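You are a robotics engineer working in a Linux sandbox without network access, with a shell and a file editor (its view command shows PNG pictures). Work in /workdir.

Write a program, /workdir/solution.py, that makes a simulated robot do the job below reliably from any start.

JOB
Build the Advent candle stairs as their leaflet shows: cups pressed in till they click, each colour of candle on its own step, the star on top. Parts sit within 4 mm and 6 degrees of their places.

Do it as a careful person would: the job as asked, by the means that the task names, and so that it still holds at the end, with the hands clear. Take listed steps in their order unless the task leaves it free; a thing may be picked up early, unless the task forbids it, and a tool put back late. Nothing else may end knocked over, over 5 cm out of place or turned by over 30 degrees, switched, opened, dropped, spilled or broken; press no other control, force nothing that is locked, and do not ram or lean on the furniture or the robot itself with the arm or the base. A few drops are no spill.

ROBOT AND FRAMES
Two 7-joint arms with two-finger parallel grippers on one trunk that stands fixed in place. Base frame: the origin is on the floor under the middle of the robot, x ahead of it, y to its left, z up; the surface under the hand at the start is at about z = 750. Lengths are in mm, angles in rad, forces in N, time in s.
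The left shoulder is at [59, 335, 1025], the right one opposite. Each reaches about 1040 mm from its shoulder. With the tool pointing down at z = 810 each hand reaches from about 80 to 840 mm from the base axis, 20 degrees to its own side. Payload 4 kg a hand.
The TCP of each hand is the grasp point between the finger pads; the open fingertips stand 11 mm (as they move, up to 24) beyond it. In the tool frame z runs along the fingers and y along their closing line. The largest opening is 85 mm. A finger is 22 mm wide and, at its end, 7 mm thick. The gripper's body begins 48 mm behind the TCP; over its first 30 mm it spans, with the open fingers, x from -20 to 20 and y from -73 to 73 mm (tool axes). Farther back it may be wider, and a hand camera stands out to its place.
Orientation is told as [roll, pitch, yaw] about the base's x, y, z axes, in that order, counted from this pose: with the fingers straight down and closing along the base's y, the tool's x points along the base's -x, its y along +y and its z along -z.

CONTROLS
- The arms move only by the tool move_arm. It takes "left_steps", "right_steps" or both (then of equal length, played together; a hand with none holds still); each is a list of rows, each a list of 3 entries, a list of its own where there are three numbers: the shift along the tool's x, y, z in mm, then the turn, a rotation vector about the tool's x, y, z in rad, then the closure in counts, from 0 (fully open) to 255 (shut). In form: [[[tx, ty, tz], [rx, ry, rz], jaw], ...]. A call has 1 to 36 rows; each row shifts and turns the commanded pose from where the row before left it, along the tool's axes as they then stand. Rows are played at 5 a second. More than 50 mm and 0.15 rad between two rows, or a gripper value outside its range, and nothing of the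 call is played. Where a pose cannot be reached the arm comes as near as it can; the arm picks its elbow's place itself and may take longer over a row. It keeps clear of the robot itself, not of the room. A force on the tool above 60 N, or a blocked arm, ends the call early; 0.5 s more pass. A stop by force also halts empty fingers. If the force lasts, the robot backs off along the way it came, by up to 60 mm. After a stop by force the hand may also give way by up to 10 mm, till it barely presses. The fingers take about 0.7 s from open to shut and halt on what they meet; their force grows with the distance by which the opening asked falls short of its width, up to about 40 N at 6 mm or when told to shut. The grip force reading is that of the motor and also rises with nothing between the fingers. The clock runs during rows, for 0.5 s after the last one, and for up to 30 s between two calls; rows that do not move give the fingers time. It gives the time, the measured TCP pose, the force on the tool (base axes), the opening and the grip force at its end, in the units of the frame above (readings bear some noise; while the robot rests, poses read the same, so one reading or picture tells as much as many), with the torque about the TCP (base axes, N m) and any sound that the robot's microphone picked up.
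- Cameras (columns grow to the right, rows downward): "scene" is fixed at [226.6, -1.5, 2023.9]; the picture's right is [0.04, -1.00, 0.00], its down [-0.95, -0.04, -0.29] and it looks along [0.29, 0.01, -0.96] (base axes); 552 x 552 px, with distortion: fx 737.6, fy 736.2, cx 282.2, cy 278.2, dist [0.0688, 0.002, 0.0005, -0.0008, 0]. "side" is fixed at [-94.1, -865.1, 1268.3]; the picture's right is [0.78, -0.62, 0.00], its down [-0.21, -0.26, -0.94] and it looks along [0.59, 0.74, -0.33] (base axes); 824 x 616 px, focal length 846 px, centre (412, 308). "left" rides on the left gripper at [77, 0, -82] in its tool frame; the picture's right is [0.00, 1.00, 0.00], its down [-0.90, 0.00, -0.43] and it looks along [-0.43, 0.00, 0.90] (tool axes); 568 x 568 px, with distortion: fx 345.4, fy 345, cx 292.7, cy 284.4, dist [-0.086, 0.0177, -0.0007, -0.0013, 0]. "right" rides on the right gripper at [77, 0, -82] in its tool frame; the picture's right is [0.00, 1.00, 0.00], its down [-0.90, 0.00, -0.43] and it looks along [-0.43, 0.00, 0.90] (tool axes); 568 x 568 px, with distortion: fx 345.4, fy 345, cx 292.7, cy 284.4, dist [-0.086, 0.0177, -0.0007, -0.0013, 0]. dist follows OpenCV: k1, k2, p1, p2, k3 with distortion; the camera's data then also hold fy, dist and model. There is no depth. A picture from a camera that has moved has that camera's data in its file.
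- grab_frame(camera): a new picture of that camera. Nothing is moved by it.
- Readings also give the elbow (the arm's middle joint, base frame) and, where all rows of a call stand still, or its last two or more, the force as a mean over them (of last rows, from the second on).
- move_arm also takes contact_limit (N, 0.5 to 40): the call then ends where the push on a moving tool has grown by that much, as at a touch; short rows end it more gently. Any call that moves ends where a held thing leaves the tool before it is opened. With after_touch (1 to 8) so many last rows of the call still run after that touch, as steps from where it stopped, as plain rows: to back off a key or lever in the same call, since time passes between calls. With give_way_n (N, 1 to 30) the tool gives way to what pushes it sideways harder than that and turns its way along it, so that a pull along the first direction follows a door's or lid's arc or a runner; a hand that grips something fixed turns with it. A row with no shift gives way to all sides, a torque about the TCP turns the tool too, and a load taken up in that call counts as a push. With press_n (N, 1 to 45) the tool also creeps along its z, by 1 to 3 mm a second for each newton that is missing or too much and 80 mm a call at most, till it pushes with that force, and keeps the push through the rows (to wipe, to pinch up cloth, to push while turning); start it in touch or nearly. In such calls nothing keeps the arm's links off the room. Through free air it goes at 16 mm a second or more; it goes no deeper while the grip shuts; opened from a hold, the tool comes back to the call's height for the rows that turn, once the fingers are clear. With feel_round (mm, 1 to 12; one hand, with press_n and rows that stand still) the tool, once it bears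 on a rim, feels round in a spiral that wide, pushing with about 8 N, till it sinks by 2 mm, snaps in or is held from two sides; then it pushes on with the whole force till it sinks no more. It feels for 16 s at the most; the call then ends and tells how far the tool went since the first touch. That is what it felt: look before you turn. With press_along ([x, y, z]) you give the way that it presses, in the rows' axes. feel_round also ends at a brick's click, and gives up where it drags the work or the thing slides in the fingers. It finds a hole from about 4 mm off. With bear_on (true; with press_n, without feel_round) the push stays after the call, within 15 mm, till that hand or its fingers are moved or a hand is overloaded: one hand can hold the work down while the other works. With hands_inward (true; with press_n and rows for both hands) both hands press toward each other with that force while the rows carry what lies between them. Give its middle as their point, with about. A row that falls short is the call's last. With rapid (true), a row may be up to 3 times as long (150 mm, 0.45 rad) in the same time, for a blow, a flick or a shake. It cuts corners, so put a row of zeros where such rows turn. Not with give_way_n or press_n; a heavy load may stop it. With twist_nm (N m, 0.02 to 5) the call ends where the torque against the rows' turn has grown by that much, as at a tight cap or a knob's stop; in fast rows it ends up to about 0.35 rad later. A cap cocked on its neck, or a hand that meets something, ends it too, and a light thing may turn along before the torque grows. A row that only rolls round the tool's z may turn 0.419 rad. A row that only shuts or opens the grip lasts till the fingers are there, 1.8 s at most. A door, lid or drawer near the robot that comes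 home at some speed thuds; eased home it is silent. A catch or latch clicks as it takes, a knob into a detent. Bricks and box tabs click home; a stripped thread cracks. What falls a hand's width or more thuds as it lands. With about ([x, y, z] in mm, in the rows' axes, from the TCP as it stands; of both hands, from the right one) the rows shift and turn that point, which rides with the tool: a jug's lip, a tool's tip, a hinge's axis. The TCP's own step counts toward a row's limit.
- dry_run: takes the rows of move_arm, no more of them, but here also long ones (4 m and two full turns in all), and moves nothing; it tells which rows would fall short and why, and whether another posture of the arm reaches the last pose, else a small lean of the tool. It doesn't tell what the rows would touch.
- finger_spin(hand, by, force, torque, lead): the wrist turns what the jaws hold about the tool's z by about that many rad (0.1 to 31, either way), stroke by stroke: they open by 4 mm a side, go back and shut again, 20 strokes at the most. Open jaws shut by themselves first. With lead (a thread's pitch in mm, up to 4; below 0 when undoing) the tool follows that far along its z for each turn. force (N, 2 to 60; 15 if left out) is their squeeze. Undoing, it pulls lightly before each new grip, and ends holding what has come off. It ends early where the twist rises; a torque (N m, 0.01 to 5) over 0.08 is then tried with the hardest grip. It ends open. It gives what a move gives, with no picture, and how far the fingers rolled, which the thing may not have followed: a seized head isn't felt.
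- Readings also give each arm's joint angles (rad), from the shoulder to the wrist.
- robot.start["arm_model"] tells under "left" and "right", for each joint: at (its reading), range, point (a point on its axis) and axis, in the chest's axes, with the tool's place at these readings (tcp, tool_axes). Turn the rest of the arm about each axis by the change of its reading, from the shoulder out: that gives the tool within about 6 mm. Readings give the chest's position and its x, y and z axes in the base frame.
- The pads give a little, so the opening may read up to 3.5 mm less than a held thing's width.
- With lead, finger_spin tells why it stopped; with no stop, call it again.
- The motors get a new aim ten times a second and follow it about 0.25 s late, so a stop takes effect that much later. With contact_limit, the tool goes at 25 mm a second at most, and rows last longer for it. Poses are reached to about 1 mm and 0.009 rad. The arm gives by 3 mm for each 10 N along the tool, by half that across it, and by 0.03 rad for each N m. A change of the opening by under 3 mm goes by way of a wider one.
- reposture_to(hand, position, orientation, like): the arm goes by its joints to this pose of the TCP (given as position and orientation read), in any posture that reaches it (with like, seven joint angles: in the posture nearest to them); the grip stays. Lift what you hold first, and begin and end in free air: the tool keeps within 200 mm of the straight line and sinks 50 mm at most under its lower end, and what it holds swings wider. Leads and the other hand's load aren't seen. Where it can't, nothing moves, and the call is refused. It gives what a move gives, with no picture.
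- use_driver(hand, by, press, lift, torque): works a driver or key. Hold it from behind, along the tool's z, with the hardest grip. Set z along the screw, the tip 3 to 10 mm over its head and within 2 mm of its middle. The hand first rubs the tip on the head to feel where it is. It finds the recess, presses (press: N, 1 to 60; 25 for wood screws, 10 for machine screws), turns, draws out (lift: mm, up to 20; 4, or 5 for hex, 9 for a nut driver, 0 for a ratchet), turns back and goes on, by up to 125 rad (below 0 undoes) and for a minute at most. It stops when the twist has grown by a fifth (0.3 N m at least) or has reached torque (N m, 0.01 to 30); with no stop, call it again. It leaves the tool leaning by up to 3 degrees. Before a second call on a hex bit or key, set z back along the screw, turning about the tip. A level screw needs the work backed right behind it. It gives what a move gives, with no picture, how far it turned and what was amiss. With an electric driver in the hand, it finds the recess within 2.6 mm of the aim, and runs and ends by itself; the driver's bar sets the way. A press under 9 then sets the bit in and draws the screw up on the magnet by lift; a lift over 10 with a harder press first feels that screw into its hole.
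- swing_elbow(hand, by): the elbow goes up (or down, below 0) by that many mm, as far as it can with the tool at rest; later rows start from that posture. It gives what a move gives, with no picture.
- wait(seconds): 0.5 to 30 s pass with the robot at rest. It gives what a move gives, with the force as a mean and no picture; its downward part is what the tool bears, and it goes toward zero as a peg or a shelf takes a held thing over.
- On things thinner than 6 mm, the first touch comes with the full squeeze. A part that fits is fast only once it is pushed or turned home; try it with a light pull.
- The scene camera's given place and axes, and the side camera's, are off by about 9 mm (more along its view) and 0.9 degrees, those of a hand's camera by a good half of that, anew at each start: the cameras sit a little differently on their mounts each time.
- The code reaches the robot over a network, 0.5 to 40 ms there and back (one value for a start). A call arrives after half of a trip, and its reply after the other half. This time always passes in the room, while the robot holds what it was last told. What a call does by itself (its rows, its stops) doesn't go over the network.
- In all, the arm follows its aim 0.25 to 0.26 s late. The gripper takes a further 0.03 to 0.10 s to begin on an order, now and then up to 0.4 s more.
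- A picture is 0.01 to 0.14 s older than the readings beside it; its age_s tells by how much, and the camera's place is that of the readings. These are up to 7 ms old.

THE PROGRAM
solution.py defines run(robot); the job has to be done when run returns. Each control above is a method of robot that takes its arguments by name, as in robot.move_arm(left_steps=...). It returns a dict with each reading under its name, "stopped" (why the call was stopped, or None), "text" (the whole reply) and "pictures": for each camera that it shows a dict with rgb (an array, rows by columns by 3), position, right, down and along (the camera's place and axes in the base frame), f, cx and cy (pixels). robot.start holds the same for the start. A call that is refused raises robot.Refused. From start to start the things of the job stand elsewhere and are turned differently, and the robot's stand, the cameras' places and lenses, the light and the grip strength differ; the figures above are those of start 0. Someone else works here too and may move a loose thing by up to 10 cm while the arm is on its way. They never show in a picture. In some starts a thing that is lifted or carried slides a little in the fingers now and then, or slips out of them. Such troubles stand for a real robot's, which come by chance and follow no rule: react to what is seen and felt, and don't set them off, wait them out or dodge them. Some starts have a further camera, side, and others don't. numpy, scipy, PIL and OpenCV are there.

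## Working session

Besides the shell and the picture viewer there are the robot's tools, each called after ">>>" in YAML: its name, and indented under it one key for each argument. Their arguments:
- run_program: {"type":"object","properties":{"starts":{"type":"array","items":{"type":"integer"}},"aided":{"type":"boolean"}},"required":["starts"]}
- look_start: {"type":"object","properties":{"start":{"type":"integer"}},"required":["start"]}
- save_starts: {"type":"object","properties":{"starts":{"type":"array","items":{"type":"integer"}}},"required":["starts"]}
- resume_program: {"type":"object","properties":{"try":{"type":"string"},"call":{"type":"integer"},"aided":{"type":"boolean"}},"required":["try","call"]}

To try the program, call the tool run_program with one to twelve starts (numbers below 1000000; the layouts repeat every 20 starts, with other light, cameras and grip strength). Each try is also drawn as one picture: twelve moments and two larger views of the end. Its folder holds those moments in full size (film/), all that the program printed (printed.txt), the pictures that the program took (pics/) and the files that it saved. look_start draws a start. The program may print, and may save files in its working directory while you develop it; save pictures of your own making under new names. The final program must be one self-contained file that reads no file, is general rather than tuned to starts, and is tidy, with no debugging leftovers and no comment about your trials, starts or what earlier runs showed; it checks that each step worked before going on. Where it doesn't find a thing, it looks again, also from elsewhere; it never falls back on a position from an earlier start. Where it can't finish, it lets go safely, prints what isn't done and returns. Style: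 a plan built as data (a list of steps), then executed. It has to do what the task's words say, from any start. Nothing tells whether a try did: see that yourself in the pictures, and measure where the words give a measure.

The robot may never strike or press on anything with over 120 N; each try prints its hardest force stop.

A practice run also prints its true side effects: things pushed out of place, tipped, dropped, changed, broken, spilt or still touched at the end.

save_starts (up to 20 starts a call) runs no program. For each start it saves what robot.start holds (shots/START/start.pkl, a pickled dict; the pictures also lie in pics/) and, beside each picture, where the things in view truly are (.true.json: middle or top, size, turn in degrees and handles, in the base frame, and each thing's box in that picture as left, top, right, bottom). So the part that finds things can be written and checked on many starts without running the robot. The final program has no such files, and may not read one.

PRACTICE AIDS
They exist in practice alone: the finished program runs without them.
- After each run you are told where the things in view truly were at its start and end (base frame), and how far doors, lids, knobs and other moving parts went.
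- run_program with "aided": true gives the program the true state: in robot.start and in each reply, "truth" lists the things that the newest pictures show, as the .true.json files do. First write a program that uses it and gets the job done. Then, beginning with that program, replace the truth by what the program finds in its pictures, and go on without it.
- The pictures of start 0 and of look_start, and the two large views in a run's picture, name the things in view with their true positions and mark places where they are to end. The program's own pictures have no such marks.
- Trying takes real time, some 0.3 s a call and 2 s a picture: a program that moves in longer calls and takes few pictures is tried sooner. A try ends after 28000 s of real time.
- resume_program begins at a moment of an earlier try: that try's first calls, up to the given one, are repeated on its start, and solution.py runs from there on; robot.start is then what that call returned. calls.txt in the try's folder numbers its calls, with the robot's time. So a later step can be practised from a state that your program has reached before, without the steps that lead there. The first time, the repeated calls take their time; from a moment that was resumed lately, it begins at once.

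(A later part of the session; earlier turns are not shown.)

View /workdir/my/t.png

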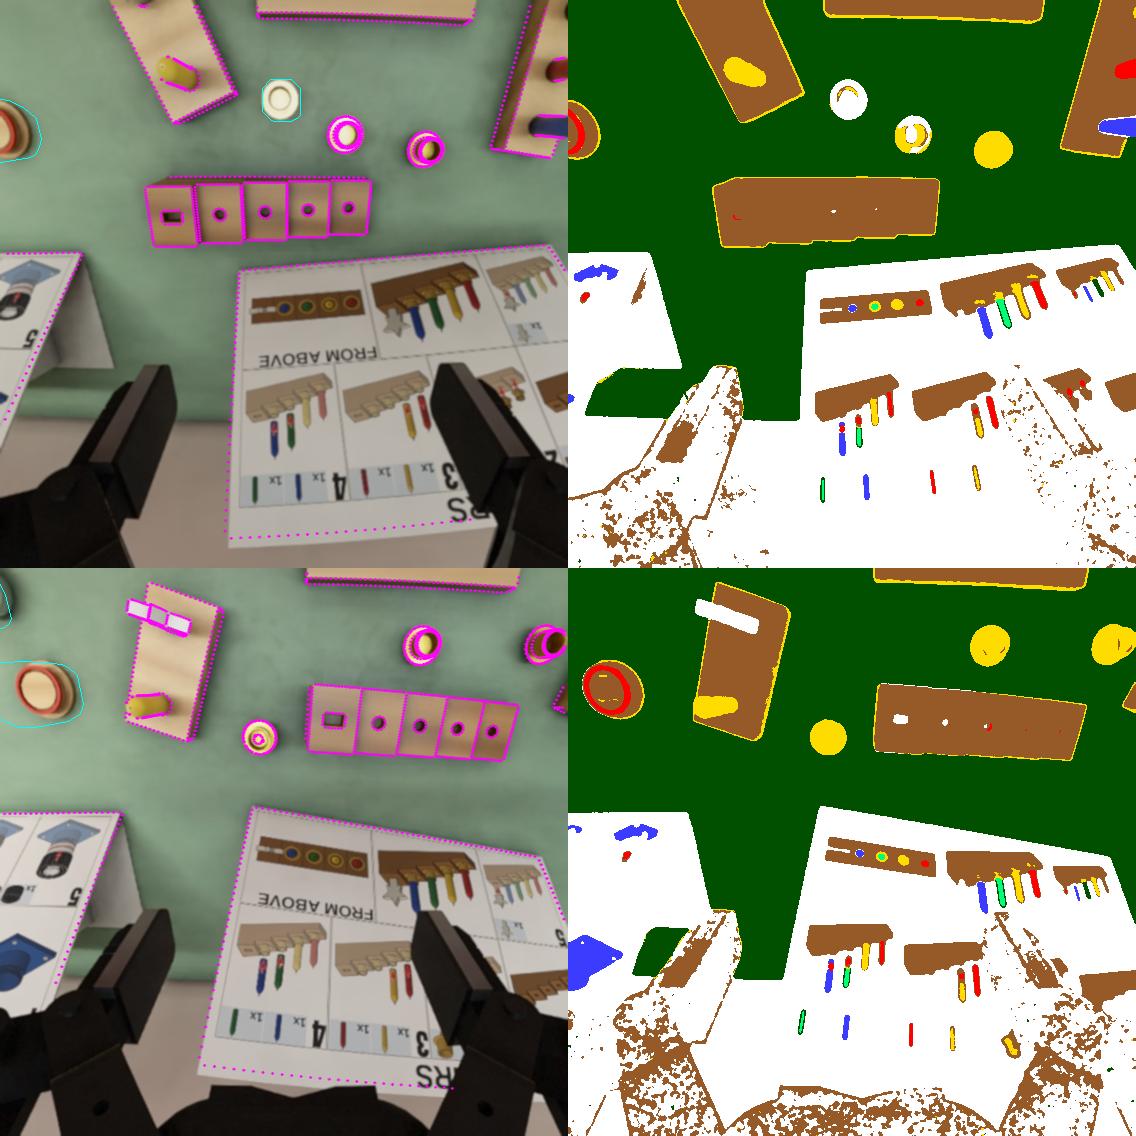

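```bash
cd /workdir; ls; ls src my runs; wc -l src/*.py; cat src/a_geom.py
```

```text
my
pics
runs
shots
solution.py
src
start0
my:
base.py
cal.pkl
mont.py
off.py
scenes0.png
scenes1.png
scenes2.png
scenes3.png
scenes4.png
sheet.py
t.png
t.py
t2.png

runs:
002_start0
003_start0
004_start1
004_start2
004_start3
004_start4
004_start5
004_start6

src:
a_geom.py
b_view.py
c_find.py
  322 src/a_geom.py
  250 src/b_view.py
  236 src/c_find.py
  808 total
"""Builds the Advent candle stairs: four cups, four coloured candles, then the star.

Everything is located with the hand cameras, by fitting known shapes to the edges in the
pictures. Lengths are in mm, angles in rad, and a pose is a 4 x 4 matrix in the base frame.
"""
import itertools
from collections import namedtuple
from functools import cached_property, lru_cache

import cv2
import numpy as np
from scipy.optimize import least_squares
from scipy.spatial import ConvexHull
from scipy.spatial.transform import Rotation

# The leaflet's steps in their order: (part, colour, step of the holder counted from the lowest).
PLAN = [
    ("cup", None, 0),
    ("cup", None, 1),
    ("cup", None, 2),
    ("cup", None, 3),
    ("candle", "red", 0),
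    ("candle", "yellow", 1),
    ("candle", "green", 2),
    ("candle", "blue", 3),
    ("star", None, 4),
]

TABLE = 750.0
UP = np.array([0.0, 0.0, 1.0])


# ---------------------------------------------------------------- poses

def turn(vector):
    return cv2.Rodrigues(np.asarray(vector, float))[0]


def turn_vector(matrix):
    return Rotation.from_matrix(matrix).as_rotvec()


def pose(place=(0, 0, 0), axes=None):
    result = np.eye(4)
    result[:3, 3] = place
    if axes is not None:
        result[:3, :3] = axes
    return result


def upright(x, y, yaw=0.0, z=TABLE):
    return pose((x, y, z), turn([0, 0, yaw]))


def inverse(frame):
    return pose(-frame[:3, :3].T @ frame[:3, 3], frame[:3, :3].T)


def apply(frame, points):
    return np.asarray(points, float) @ frame[:3, :3].T + frame[:3, 3]


def shifted(frame, shift):
    return pose(frame[:3, 3] + shift, frame[:3, :3])


def nudged(frame, change, pivot=(0, 0, 0)):
    """The frame shifted by change[:3] and turned by change[3:] about pivot, in its parent's axes."""
    spin, centre = turn(change[3:]), apply(frame, pivot)
    return pose(centre + change[:3] + spin @ (frame[:3, 3] - centre), spin @ frame[:3, :3])


def unit(vectors):
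    vectors = np.asarray(vectors, float)
    return vectors / (np.linalg.norm(vectors, axis=-1, keepdims=True) + 1e-12)


def angle(a, b):
    return float(np.arccos(np.clip(unit(a) @ unit(b), -1, 1)))


def swing(a, b):
    """The smallest turn that takes direction a to direction b, as a rotation vector."""
    return unit(np.cross(a, b)) * angle(a, b)


def yaw_of(frame):
    return float(np.arctan2(frame[1, 0], frame[0, 0]))


def wrapped(value):
    return (value + np.pi) % (2 * np.pi) - np.pi


# ---------------------------------------------------------------- shapes

def box(xs, ys, zs):
    return np.array(list(itertools.product(xs, ys, zs)), float)


def ring(radius, z, count=16, x=0.0):
    around = np.arange(count) * 2 * np.pi / count
    return np.c_[x + radius * np.cos(around), radius * np.sin(around), np.full(count, float(z))]


def lathe(*profile):
    return np.vstack([ring(radius, z) for radius, z in profile])


def rectangle(x, length, width, z):
    return np.array([[x + a * length / 2, b * width / 2, z] for a, b in ((-1, -1), (1, -1), (1, 1), (-1, 1))])


def line(a, b, spacing):
    """Points along an edge, each followed by the edge's direction; the corners are left out."""
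    length = np.linalg.norm(b - a)
    count = max(1, round(length / spacing))
    margin = min(0.25, 1.5 / length)
    share = margin + (1 - 2 * margin) * (np.arange(count)[:, None] + 0.5) / count
    return np.c_[a + share * (b - a), np.tile(unit(b - a), (count, 1))]


def outline(corners, spacing):
    return np.vstack([line(a, b, spacing) for a, b in zip(corners, np.roll(corners, -1, 0))])


def prism(bottom, top, spacing):
    sides = [line(a, b, spacing) for a, b in zip(bottom, top)]
    return np.vstack([outline(bottom, spacing), outline(top, spacing)] + sides)


def circle(radius, z, count, x=0.0):
    points = ring(radius, z, count, x)
    return np.c_[points, unit(np.cross(UP, points - [x, 0, z]))]


class Shape:
    """A union of convex solids, with its sharp edges and the (radius, z) profiles of its round faces."""

    def __init__(self, solids, edges=(), profiles=()):
        self.solids = solids
        self.planes = [np.unique(ConvexHull(solid).equations.round(5), axis=0) for solid in solids]
        self.edges = np.vstack(edges) if len(edges) else np.zeros((0, 6))
        corners = np.vstack(solids)
        self.middle = (corners.min(0) + corners.max(0)) / 2
        self.radius = np.linalg.norm(corners - self.middle, axis=1).max()
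        flanks = [np.zeros((0, 3))]
        for profile in profiles:
            for (r0, z0), (r1, z1) in zip(profile, profile[1:]):
                points = line(np.array([r0, z0, 0.0]), np.array([r1, z1, 0.0]), 2.0)
                flanks.append(np.c_[points[:, :2], np.full(len(points), (r1 - r0) / (z1 - z0))])
        self.flanks = np.vstack(flanks)

    def contour(self, eye):
        """Edge points and directions, with the limbs of the round faces as seen from eye."""
        radius, z, slope = self.flanks.T
        cosine = (radius + slope * (eye[2] - z)) / (np.hypot(eye[0], eye[1]) + 1e-9)
        radius, z, slope, cosine = (values[np.abs(cosine) < 0.98] for values in (radius, z, slope, cosine))
        parts = [self.edges]
        for side in (-1, 1):
            around = np.arctan2(eye[1], eye[0]) + side * np.arccos(cosine)
            points = np.c_[radius * np.cos(around), radius * np.sin(around), z]
            normals = np.c_[np.cos(around), np.sin(around), -slope]
            parts.append(np.c_[points, unit(np.cross(normals, eye - points))])
        return np.vstack(parts)

    def hides(self, points, eye, grown):
        """Which of the points the shape, grown by that much, covers when seen from eye."""
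        hidden = np.zeros(len(points), bool)
        for planes in self.planes:
            near = points @ planes[:, :3].T + planes[:, 3] - grown
            far = planes[:, :3] @ eye + planes[:, 3] - grown
            with np.errstate(divide="ignore", invalid="ignore"):
                crossing = near / (near - far)
            enter = np.where(near > 0, np.where(far > 0, np.inf, crossing), 0).max(1)
            leave = np.where((near <= 0) & (far > 0), crossing, 1).min(1)
            hidden |= enter < leave
        return hidden

    def distance(self, points):
        """A lower bound of each point's distance from the shape, below zero inside it."""
        return np.min([(points @ planes[:, :3].T + planes[:, 3]).max(1) for planes in self.planes], 0)


def block_shape(length, width, height, marks):
    bottom, top = rectangle(0, length, width, 0), rectangle(0, length, width, height)
    return Shape([np.vstack([bottom, top])], [prism(bottom, top, 5)] + marks)


STEPS = [(48.0 * (index - 2), 24.0 + 12 * index) for index in range(5)]


def holder_shape():
    solids, edges = [], [outline(rectangle(0, 240, 64, 0), 6)]
    for index, (x, z) in enumerate(STEPS):
        solids.append(box((x - 24, 120), (-32, 32), (0, z)))
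        edges.append(outline(rectangle(x, 48, 64, z), 3))
        edges.append(circle(6.7, z, 12, x) if index < 4 else outline(rectangle(x, 22.4, 14.4, z), 4))
    return Shape(solids, edges)


def star_shape():
    around = np.arange(10) * np.pi / 5
    reach = np.where(np.arange(10) % 2, 14.0, 30.0)
    tips = np.c_[reach * np.sin(around), 58 + reach * np.cos(around)]
    stem = np.array([[10, 39.7], [10, 0], [-10, 0], [-10, 39.7]])
    rim = np.vstack([tips[:5], stem, tips[6:]])

    def face(flat, y):
        return np.c_[flat[:, 0], np.full(len(flat), y), flat[:, 1]]

    pieces = [tips[[k, (k + 1) % 10, (k + 5) % 10, k - 1]] for k in range(0, 10, 2)]
    pieces += [tips[1::2], np.array([[10, 50], [10, 0], [-10, 0], [-10, 50]])]
    return Shape([np.vstack([face(piece, -6), face(piece, 6)]) for piece in pieces],
                 [prism(face(rim, -6), face(rim, 6), 2.5)])


def leaflet_shape():
    face = np.array([[-210, 0, 0], [210, 0, 0], [210, 134, 265], [-210, 134, 265]], float)
    return Shape([np.vstack([face, box((-210, 210), (193,), (0,))])], [outline(face, 8)])


WAX = [(10, 0), (10, 84), (9.5, 88), (8, 92), (5.5, 96), (2, 100)]
SHAPES = {
    "holder": holder_shape(),
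    "cup block": block_shape(216, 56, 22, [circle(6.8, 22, 12, x) for x in (-78, -26, 26, 78)]),
    "candle block": block_shape(170, 60, 30, []),
    "star block": block_shape(140, 72, 30, [circle(11.5, 30, 16, 40), outline(rectangle(-40, 14, 22, 30), 4)]),
    "leaflet": leaflet_shape(),
    "cup": Shape([lathe((5, 0), (5, 13)), lathe((13, 12), (19, 14.7), (19, 16.2)), lathe((13, 14), (13, 36))],
                 [circle(5, 0, 12), circle(19, 16.2, 48), circle(19, 14.7, 24), circle(13, 16.5, 24),
                  circle(13, 36, 48), circle(11.4, 36, 32)],
                 [[(5, 0), (5, 12)], [(13, 16), (13, 36)]]),
    "candle": Shape([lathe(*WAX)], [circle(10, 0, 40)], [WAX]),
    "star": star_shape(),
}


def fingertip(opening):
    """How far the fingertips stand beyond the TCP."""
    return 24.0 - 13.0 * ((opening / 2 - 5) / 37.7) ** 2


def gripper_solids(opening, tip):
    """The fingers, their links and the palm, in the tool frame."""
    half = opening / 2
    solids = [box((-17, 17), (-22, 22), (-80, -54)), lathe((39, -72), (39, -140))]
    for side in (-1, 1):
        def link(*sections):
            return np.vstack([box((-x, x), (side * y0, side * y1), (z,)) for x, y0, y1, z in sections])
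        solids.append(link((11, half, half + 7, tip), (11, half, half + 7, tip - 38)))
        solids.append(link((8, half + 6, half + 13, tip - 12), (9, half + 2, half + 17, tip - 38)))
        solids.append(link((12, half + 1, half + 17, tip - 36), (16, half + 1, half + 31, tip - 50)))
        solids.append(link((20, half + 1, half + 31, tip - 50), (20, 5, 68, -80), (20, 5, 68, -95)))
    return solids


@lru_cache(maxsize=None)
def gripper_in_view(opening):
    """The gripper as it hides things from its camera; the bevelled fingertips hide a little less."""
    return Shape(gripper_solids(opening, fingertip(opening) - 3))


def skin(solids, spacing):
    """Points spread over the surfaces of convex solids."""
    points = []
    for solid in solids:
        for corners in solid[ConvexHull(solid).simplices]:
            count = int(np.linalg.norm(corners - np.roll(corners, 1, 0), axis=1).max() / spacing) + 1
            shares = [(a, b, count - a - b) for a in range(count + 1) for b in range(count + 1 - a)]
            points.append(np.array(shares) / count @ corners)
    points = np.vstack(solids + points)
    return points[np.unique((points / spacing).round(), axis=0, return_index=True)[1]]


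@lru_cache(maxsize=None)
def hand_skin(opening):
    """Points on the fingers, the gripper, its camera and the wrist, in the tool frame."""
    solids = gripper_solids(opening, fingertip(opening))
    camera, housing = box((40, 112), (-22, 22), (-128, -70)), box((0, 90), (-50, 50), (-190, -140))
    wrist = lathe((48, -140), (50, -360))
    return np.vstack([skin(solids[2::4], 5), skin(solids + [camera], 11), skin([housing, wrist], 20)])


class Thing:
    """A shape at a pose; seat names the socket that a part stands in."""

    def __init__(self, kind, frame, colour=None, seat=None, shape=None):
        self.kind, self.pose, self.colour, self.seat = kind, frame, colour, seat
        self.shape = shape or SHAPES[kind]

    @property
    def middle(self):
        return apply(self.pose, self.shape.middle)

    @property
    def tilt(self):
        return angle(self.pose[:3, 2], UP)

    def at(self, frame):
        return Thing(self.kind, frame, self.colour, self.seat, self.shape)

    def distance(self, points):
        return self.shape.distance(apply(inverse(self.pose), points))


# A place for a part: the part's pose in it, in the fixture's frame, and how deep it sits.
Socket = namedtuple("Socket", "fixture kind index place depth")
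SOCKETS = (
    [Socket("holder", "cup", i, (x, 0, z - 12, 0), 12) for i, (x, z) in enumerate(STEPS[:4])]
    + [Socket("holder", "candle", i, (x, 0, z + 4, 0), 20) for i, (x, z) in enumerate(STEPS[:4])]
    + [Socket("holder", "star", 4, (96, 0, 56, 0), 16)]
    + [Socket("cup block", "cup", i, (52 * i - 78, 0, 10, 0), 12) for i in range(4)]
    + [Socket("candle block", "candle", i, (55 * i - 55, 0, 8, 0), 22) for i in range(3)]
    + [Socket("star block", "candle", 0, (40, 0, 8, 0), 22)]
    + [Socket("star block", "star", 0, (-40, 0, 14, np.pi / 2), 16)]
)


def seated_pose(socket, fixture):
    x, y, z, yaw = socket.place
    return fixture.pose @ upright(x, y, yaw, z)
```

```bash
cd /workdir; cat src/b_view.py
```

```text
# ---------------------------------------------------------------- pictures and edge fitting

# Colours as paths through (log red/green, log blue/green), counted from the table's colour.
TINTS = {
    "table": [(0.0, 0.03), (0.0, -0.03)],
    "white": [(0.2, 0.2), (0.26, 0.13)],
    "wood": [(0.37, -0.02), (0.55, -0.38), (0.85, -0.7)],
    "gold": [(0.26, -0.15), (0.33, -0.7), (0.5, -1.3), (0.9, -1.5), (1.1, -1.0)],
    "red": [(0.95, -0.15), (1.7, 0.0)],
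    "green": [(-0.15, -0.45), (-0.6, -0.45)],
    "blue": [(0.15, 0.6), (-0.1, 1.0)],
}


@lru_cache(maxsize=None)
def tint_table():
    """The nearest tint for each cell of a grid of colours, 50 cells to the unit."""
    cells = np.stack(np.meshgrid(*[np.arange(256) / 50 - 2.56] * 2, indexing="ij"), -1)
    distances = []
    for path in map(np.array, TINTS.values()):
        spots = np.vstack([np.linspace(a, b, 16) for a, b in zip(path, path[1:])])
        distances.append(np.min([np.linalg.norm(cells - spot, axis=2) for spot in spots], 0))
    return np.argmin(distances, 0).astype(np.uint8)


class View:
    """A picture of a hand camera; the hand's mount is the correction of the camera's given pose."""

    def __init__(self, picture, hand):
        self.hand, self.tool = hand, hand.pose
        self.given = pose(picture["position"], unit([picture["right"], picture["down"], picture["along"]]).T)
        self.gripper = Thing("gripper", self.tool, shape=gripper_in_view(round(hand.opening, 1)))
        self.focal = np.array([picture["f"], picture.get("fy", picture["f"])])
        self.centre = np.array([picture["cx"], picture["cy"]])
        self.distortion = np.asarray(picture.get("dist", np.zeros(5)), float)
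        self.rgb = cv2.GaussianBlur(np.asarray(picture["rgb"], np.float32), (0, 0), 0.7)
        self.size = np.array(self.rgb.shape[1::-1])
        self.tones = np.sqrt(self.rgb + 12)

    @property
    def camera(self):
        return self.given @ self.hand.mount

    @property
    def chroma(self):
        logs = np.log(cv2.GaussianBlur(self.rgb, (0, 0), 0.8) + 4)
        return logs[..., [0, 2]] - logs[..., [1]]

    @cached_property
    def tints(self):
        cells = np.clip((self.chroma - self.hand.table_chroma + 2.56) * 50 + 0.5, 0, 255).astype(int)
        return tint_table()[cells[..., 0], cells[..., 1]]

    def tinted(self, name):
        return self.tints == list(TINTS).index(name)

    @cached_property
    def clear(self):
        """The part of the picture that the gripper leaves free."""
        return ~self.covered([self.gripper], 4)

    @cached_property
    def grain(self):
        """The edges' directions as (cos, sin) of the doubled angle, scaled by how firm they are."""
        tones = 2 * self.tones - self.tones.mean(2, keepdims=True)
        dx, dy = (cv2.Sobel(tones, cv2.CV_32F, *order, scale=0.25) for order in ((1, 0), (0, 1)))
        xx, xy, yy = (dx * dx).sum(2), (dx * dy).sum(2), (dy * dy).sum(2)
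        return cv2.GaussianBlur(np.dstack([xx - yy, 2 * xy]) / (xx + yy + 1.0)[..., None], (0, 0), 0.9)

    def project(self, points):
        """Pixels of points that are given in the camera's frame."""
        k1, k2, p1, p2, k3 = self.distortion
        depth = np.maximum(points[..., 2], 5.0)
        x, y = np.clip(points[..., 0] / depth, -2.5, 2.5), np.clip(points[..., 1] / depth, -2.5, 2.5)
        square = x * x + y * y
        radial = 1 + square * (k1 + square * (k2 + square * k3))
        bent = np.stack([x * radial + 2 * p1 * x * y + p2 * (square + 2 * x * x),
                         y * radial + p1 * (square + 2 * y * y) + 2 * p2 * x * y], -1)
        return bent * self.focal + self.centre

    def pixels(self, points):
        return self.project(apply(inverse(self.camera), points))

    def inside(self, pixels, margin=4):
        return ((pixels >= margin) & (pixels < self.size - margin)).all(-1)

    def covered(self, things, grown=0):
        """A mask of the things, grown by that many pixels."""
        mask = np.zeros(self.rgb.shape[:2], np.uint8)
        for thing in things:
            for solid in thing.shape.solids:
                pixels = self.pixels(apply(thing.pose, np.vstack([solid, (solid + np.roll(solid, 1, 0)) / 2])))
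                cv2.fillConvexPoly(mask, cv2.convexHull(pixels.round().astype(np.int32)), 1)
        if grown:
            mask = cv2.dilate(mask, np.ones((2 * grown + 1, 2 * grown + 1), np.uint8))
        return mask > 0

    def contour(self, thing, others=(), camera=None):
        """The thing's visible edge points in its own frame, with their pixels and normals."""
        camera = self.camera if camera is None else camera
        local = inverse(camera) @ thing.pose
        eye = inverse(local)[:3, 3]
        edges = thing.shape.contour(eye)
        edges = edges[self.inside(self.project(apply(local, edges[:, :3])))]
        edges = edges[~thing.shape.hides(edges[:, :3], eye, -0.2)]
        for other in [self.gripper, *others]:
            relative = inverse(other.pose) @ thing.pose
            if not may_cover(other.shape, thing.shape, relative, eye):
                continue
            grown = 0.4 if other is self.gripper else -0.2
            edges = edges[~other.shape.hides(apply(relative, edges[:, :3]), apply(relative, eye), grown)]
        pixels = self.project(apply(local, edges[:, :3]))
        along = unit(self.project(apply(local, edges[:, :3] + 0.2 * edges[:, 3:])) - pixels)
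        return edges[:, :3], pixels, along[:, ::-1] * [-1, 1]

    def profiles(self, pixels, normals, reach):
        """The colour contrast along each normal, every half pixel from -reach to reach."""
        offsets = np.arange(-2 * reach - 2, 2 * reach + 3) / 2
        spots = pixels[:, None] + offsets[:, None] * normals[:, None]
        along = normals[:, None, ::-1] * [1, -1]
        tones = sum(sample(self.tones, spots + side * along) for side in (-1.2, 0, 1.2)) / 3
        change = tones[:, 4:] - tones[:, :-4]
        grey = change.mean(2, keepdims=True)
        return np.linalg.norm(grey + 2 * (change - grey), axis=2)

    def match(self, pixels, normals, reach):
        """The offset of the most likely edge along each normal, and a weight for it."""
        contrast = self.profiles(pixels, normals, reach)
        offsets = np.arange(-2 * reach + 1, 2 * reach) / 2
        before, at, after = contrast[:, :-2], contrast[:, 1:-1], contrast[:, 2:]
        merit = np.where((at >= before) & (at > after), firm(at) * np.exp(-(offsets / reach) ** 2), 0)
        rows, best = np.arange(len(pixels)), merit.argmax(1)
        before, at, after = before[rows, best], at[rows, best], after[rows, best]
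        fine = 0.25 * (after - before) / np.maximum(2 * at - before - after, 1e-6)
        found = merit[rows, best] > 0
        return np.where(found, offsets[best] + fine, reach), firm(at) * found


def may_cover(front, back, relative, eye):
    """Whether two shapes' bounding spheres overlap as seen from eye, which is in the frame of back."""
    rays = [front.middle - apply(relative, eye), apply(relative, back.middle) - apply(relative, eye)]
    sines = np.array([front.radius, back.radius]) / np.linalg.norm(rays, axis=1)
    return sines.max() >= 1 or angle(*rays) < np.arcsin(sines).sum()


def firm(contrast):
    """How surely a contrast is an edge and not grain, from 0 to 1."""
    return contrast ** 2 / (contrast ** 2 + 0.8 ** 2)


def sample(image, pixels, outside=None):
    border = cv2.BORDER_REPLICATE if outside is None else cv2.BORDER_CONSTANT
    return cv2.remap(image, np.ascontiguousarray(pixels, np.float32), None, cv2.INTER_LINEAR,
                     borderMode=border, borderValue=outside or 0)


def fit_edges(arrange, spread, reaches):
    """Finds the values for which arrange(values), a list of (view, camera, thing, others), fits best.

    spread is how far each value is expected to be from zero, reaches the search widths in pixels.
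    """
    spread = np.asarray(spread, float)
    values = np.zeros(len(spread))
    for reach in reaches:
        arrangement = arrange(values)
        varied = [arrange(values + 1e-3 * step) for step in np.diag(spread)]
        slopes, offsets, weights = [np.zeros((0, len(spread)))], [[]], [[]]
        for index, (view, camera, thing, others) in enumerate(arrangement):
            points, pixels, normals = view.contour(thing, others, camera)
            if len(points) == 0:
                continue
            moved = [view.project(apply(inverse(other[index][1]) @ other[index][2].pose, points)) for other in varied]
            slopes.append(1e3 * ((np.array(moved) - pixels) * normals).sum(2).T)
            offset, weight = view.match(pixels, normals, reach)
            offsets.append(offset)
            weights.append(weight)
        slopes, offsets, weights = np.vstack(slopes), np.concatenate(offsets), np.concatenate(weights)
        step = np.zeros(len(spread))
        for width in np.geomspace(0.6 * reach, max(0.5, 0.18 * reach), 6):
            trust = weights / (1 + ((offsets - slopes @ step) / width) ** 2) ** 2
            normal = slopes.T @ (slopes * trust[:, None]) + np.eye(len(spread))
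            step = np.linalg.solve(normal, slopes.T @ (trust * offsets) - values / spread)
        values = values + step * spread
    return values


def refined(thing, views, others, spread, reaches=(6, 4, 3, 2), axes=np.eye(3)):
    """The thing moved to fit the views; spread holds three shifts and three turns in the given axes."""
    spread = np.asarray(spread, float)
    freedom = np.kron(np.eye(2), axes)[:, spread > 0]
    cameras = [view.camera for view in views]

    def moved(values):
        return thing.at(nudged(thing.pose, freedom @ values, thing.shape.middle))

    def arrange(values):
        trial = moved(values)
        return [(view, camera, trial, others) for view, camera in zip(views, cameras)]

    return moved(fit_edges(arrange, spread[spread > 0], reaches))


def support(thing, views, others=()):
    """The share of the thing's visible edges that the views confirm."""
    confirmed, total = 0.0, 10
    for view in views:
        points, pixels, normals = view.contour(thing, others)
        if len(points):
            offsets, weights = view.match(pixels, normals, 3)
            confirmed += (weights * np.exp(-(offsets / 1.2) ** 2)).sum()
            total += len(points)
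    return confirmed / total


def lattice(*axes):
    """All combinations of values; each axis is given as (largest size, step)."""
    return np.array(list(itertools.product(*[np.arange(-(size // step), size // step + 1) * step for size, step in axes])))


def searched(thing, views, others, frames, shifts, keep=1):
    """The thing at those of the frames, each with its best shift, whose edges agree best with the views."""
    results = []
    for frame in frames:
        scores, count = np.zeros(len(shifts)), 20
        for view in views:
            points, _, normals = view.contour(thing.at(frame), others)
            stride = 1 + len(points) // 130
            points, normals = points[::stride], normals[::stride]
            if len(points):
                pixels = view.pixels(apply(frame, points) + shifts[:, None])
                doubled = np.c_[normals[:, 0] ** 2 - normals[:, 1] ** 2, 2 * normals[:, 0] * normals[:, 1]]
                scores += stride * (sample(view.grain, pixels, 0) * doubled).sum((1, 2))
                count += stride * len(points)
        results.append((scores.max() / count, shifted(frame, shifts[scores.argmax()])))
    results.sort(key=lambda result: -result[0])
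    return [thing.at(frame) for _, frame in results[:keep]]


def tint_shares(thing, views, others=()):
    """The share of each tint within the thing's visible outline; all zero if it is not in view."""
    counts = np.zeros(len(TINTS))
    for view in views:
        eye = view.camera[:3, 3]
        nearer = [other for other in others if np.linalg.norm(other.middle - eye) < np.linalg.norm(thing.middle - eye)
                  and other.kind in ("cup", "candle", "star")]
        own = cv2.erode(view.covered([thing]).astype(np.uint8), np.ones((3, 3), np.uint8)) > 0
        counts += np.bincount(view.tints[own & view.clear & ~view.covered(nearer)], minlength=len(TINTS))
    return dict(zip(TINTS, counts / (counts.sum() + 30)))
```

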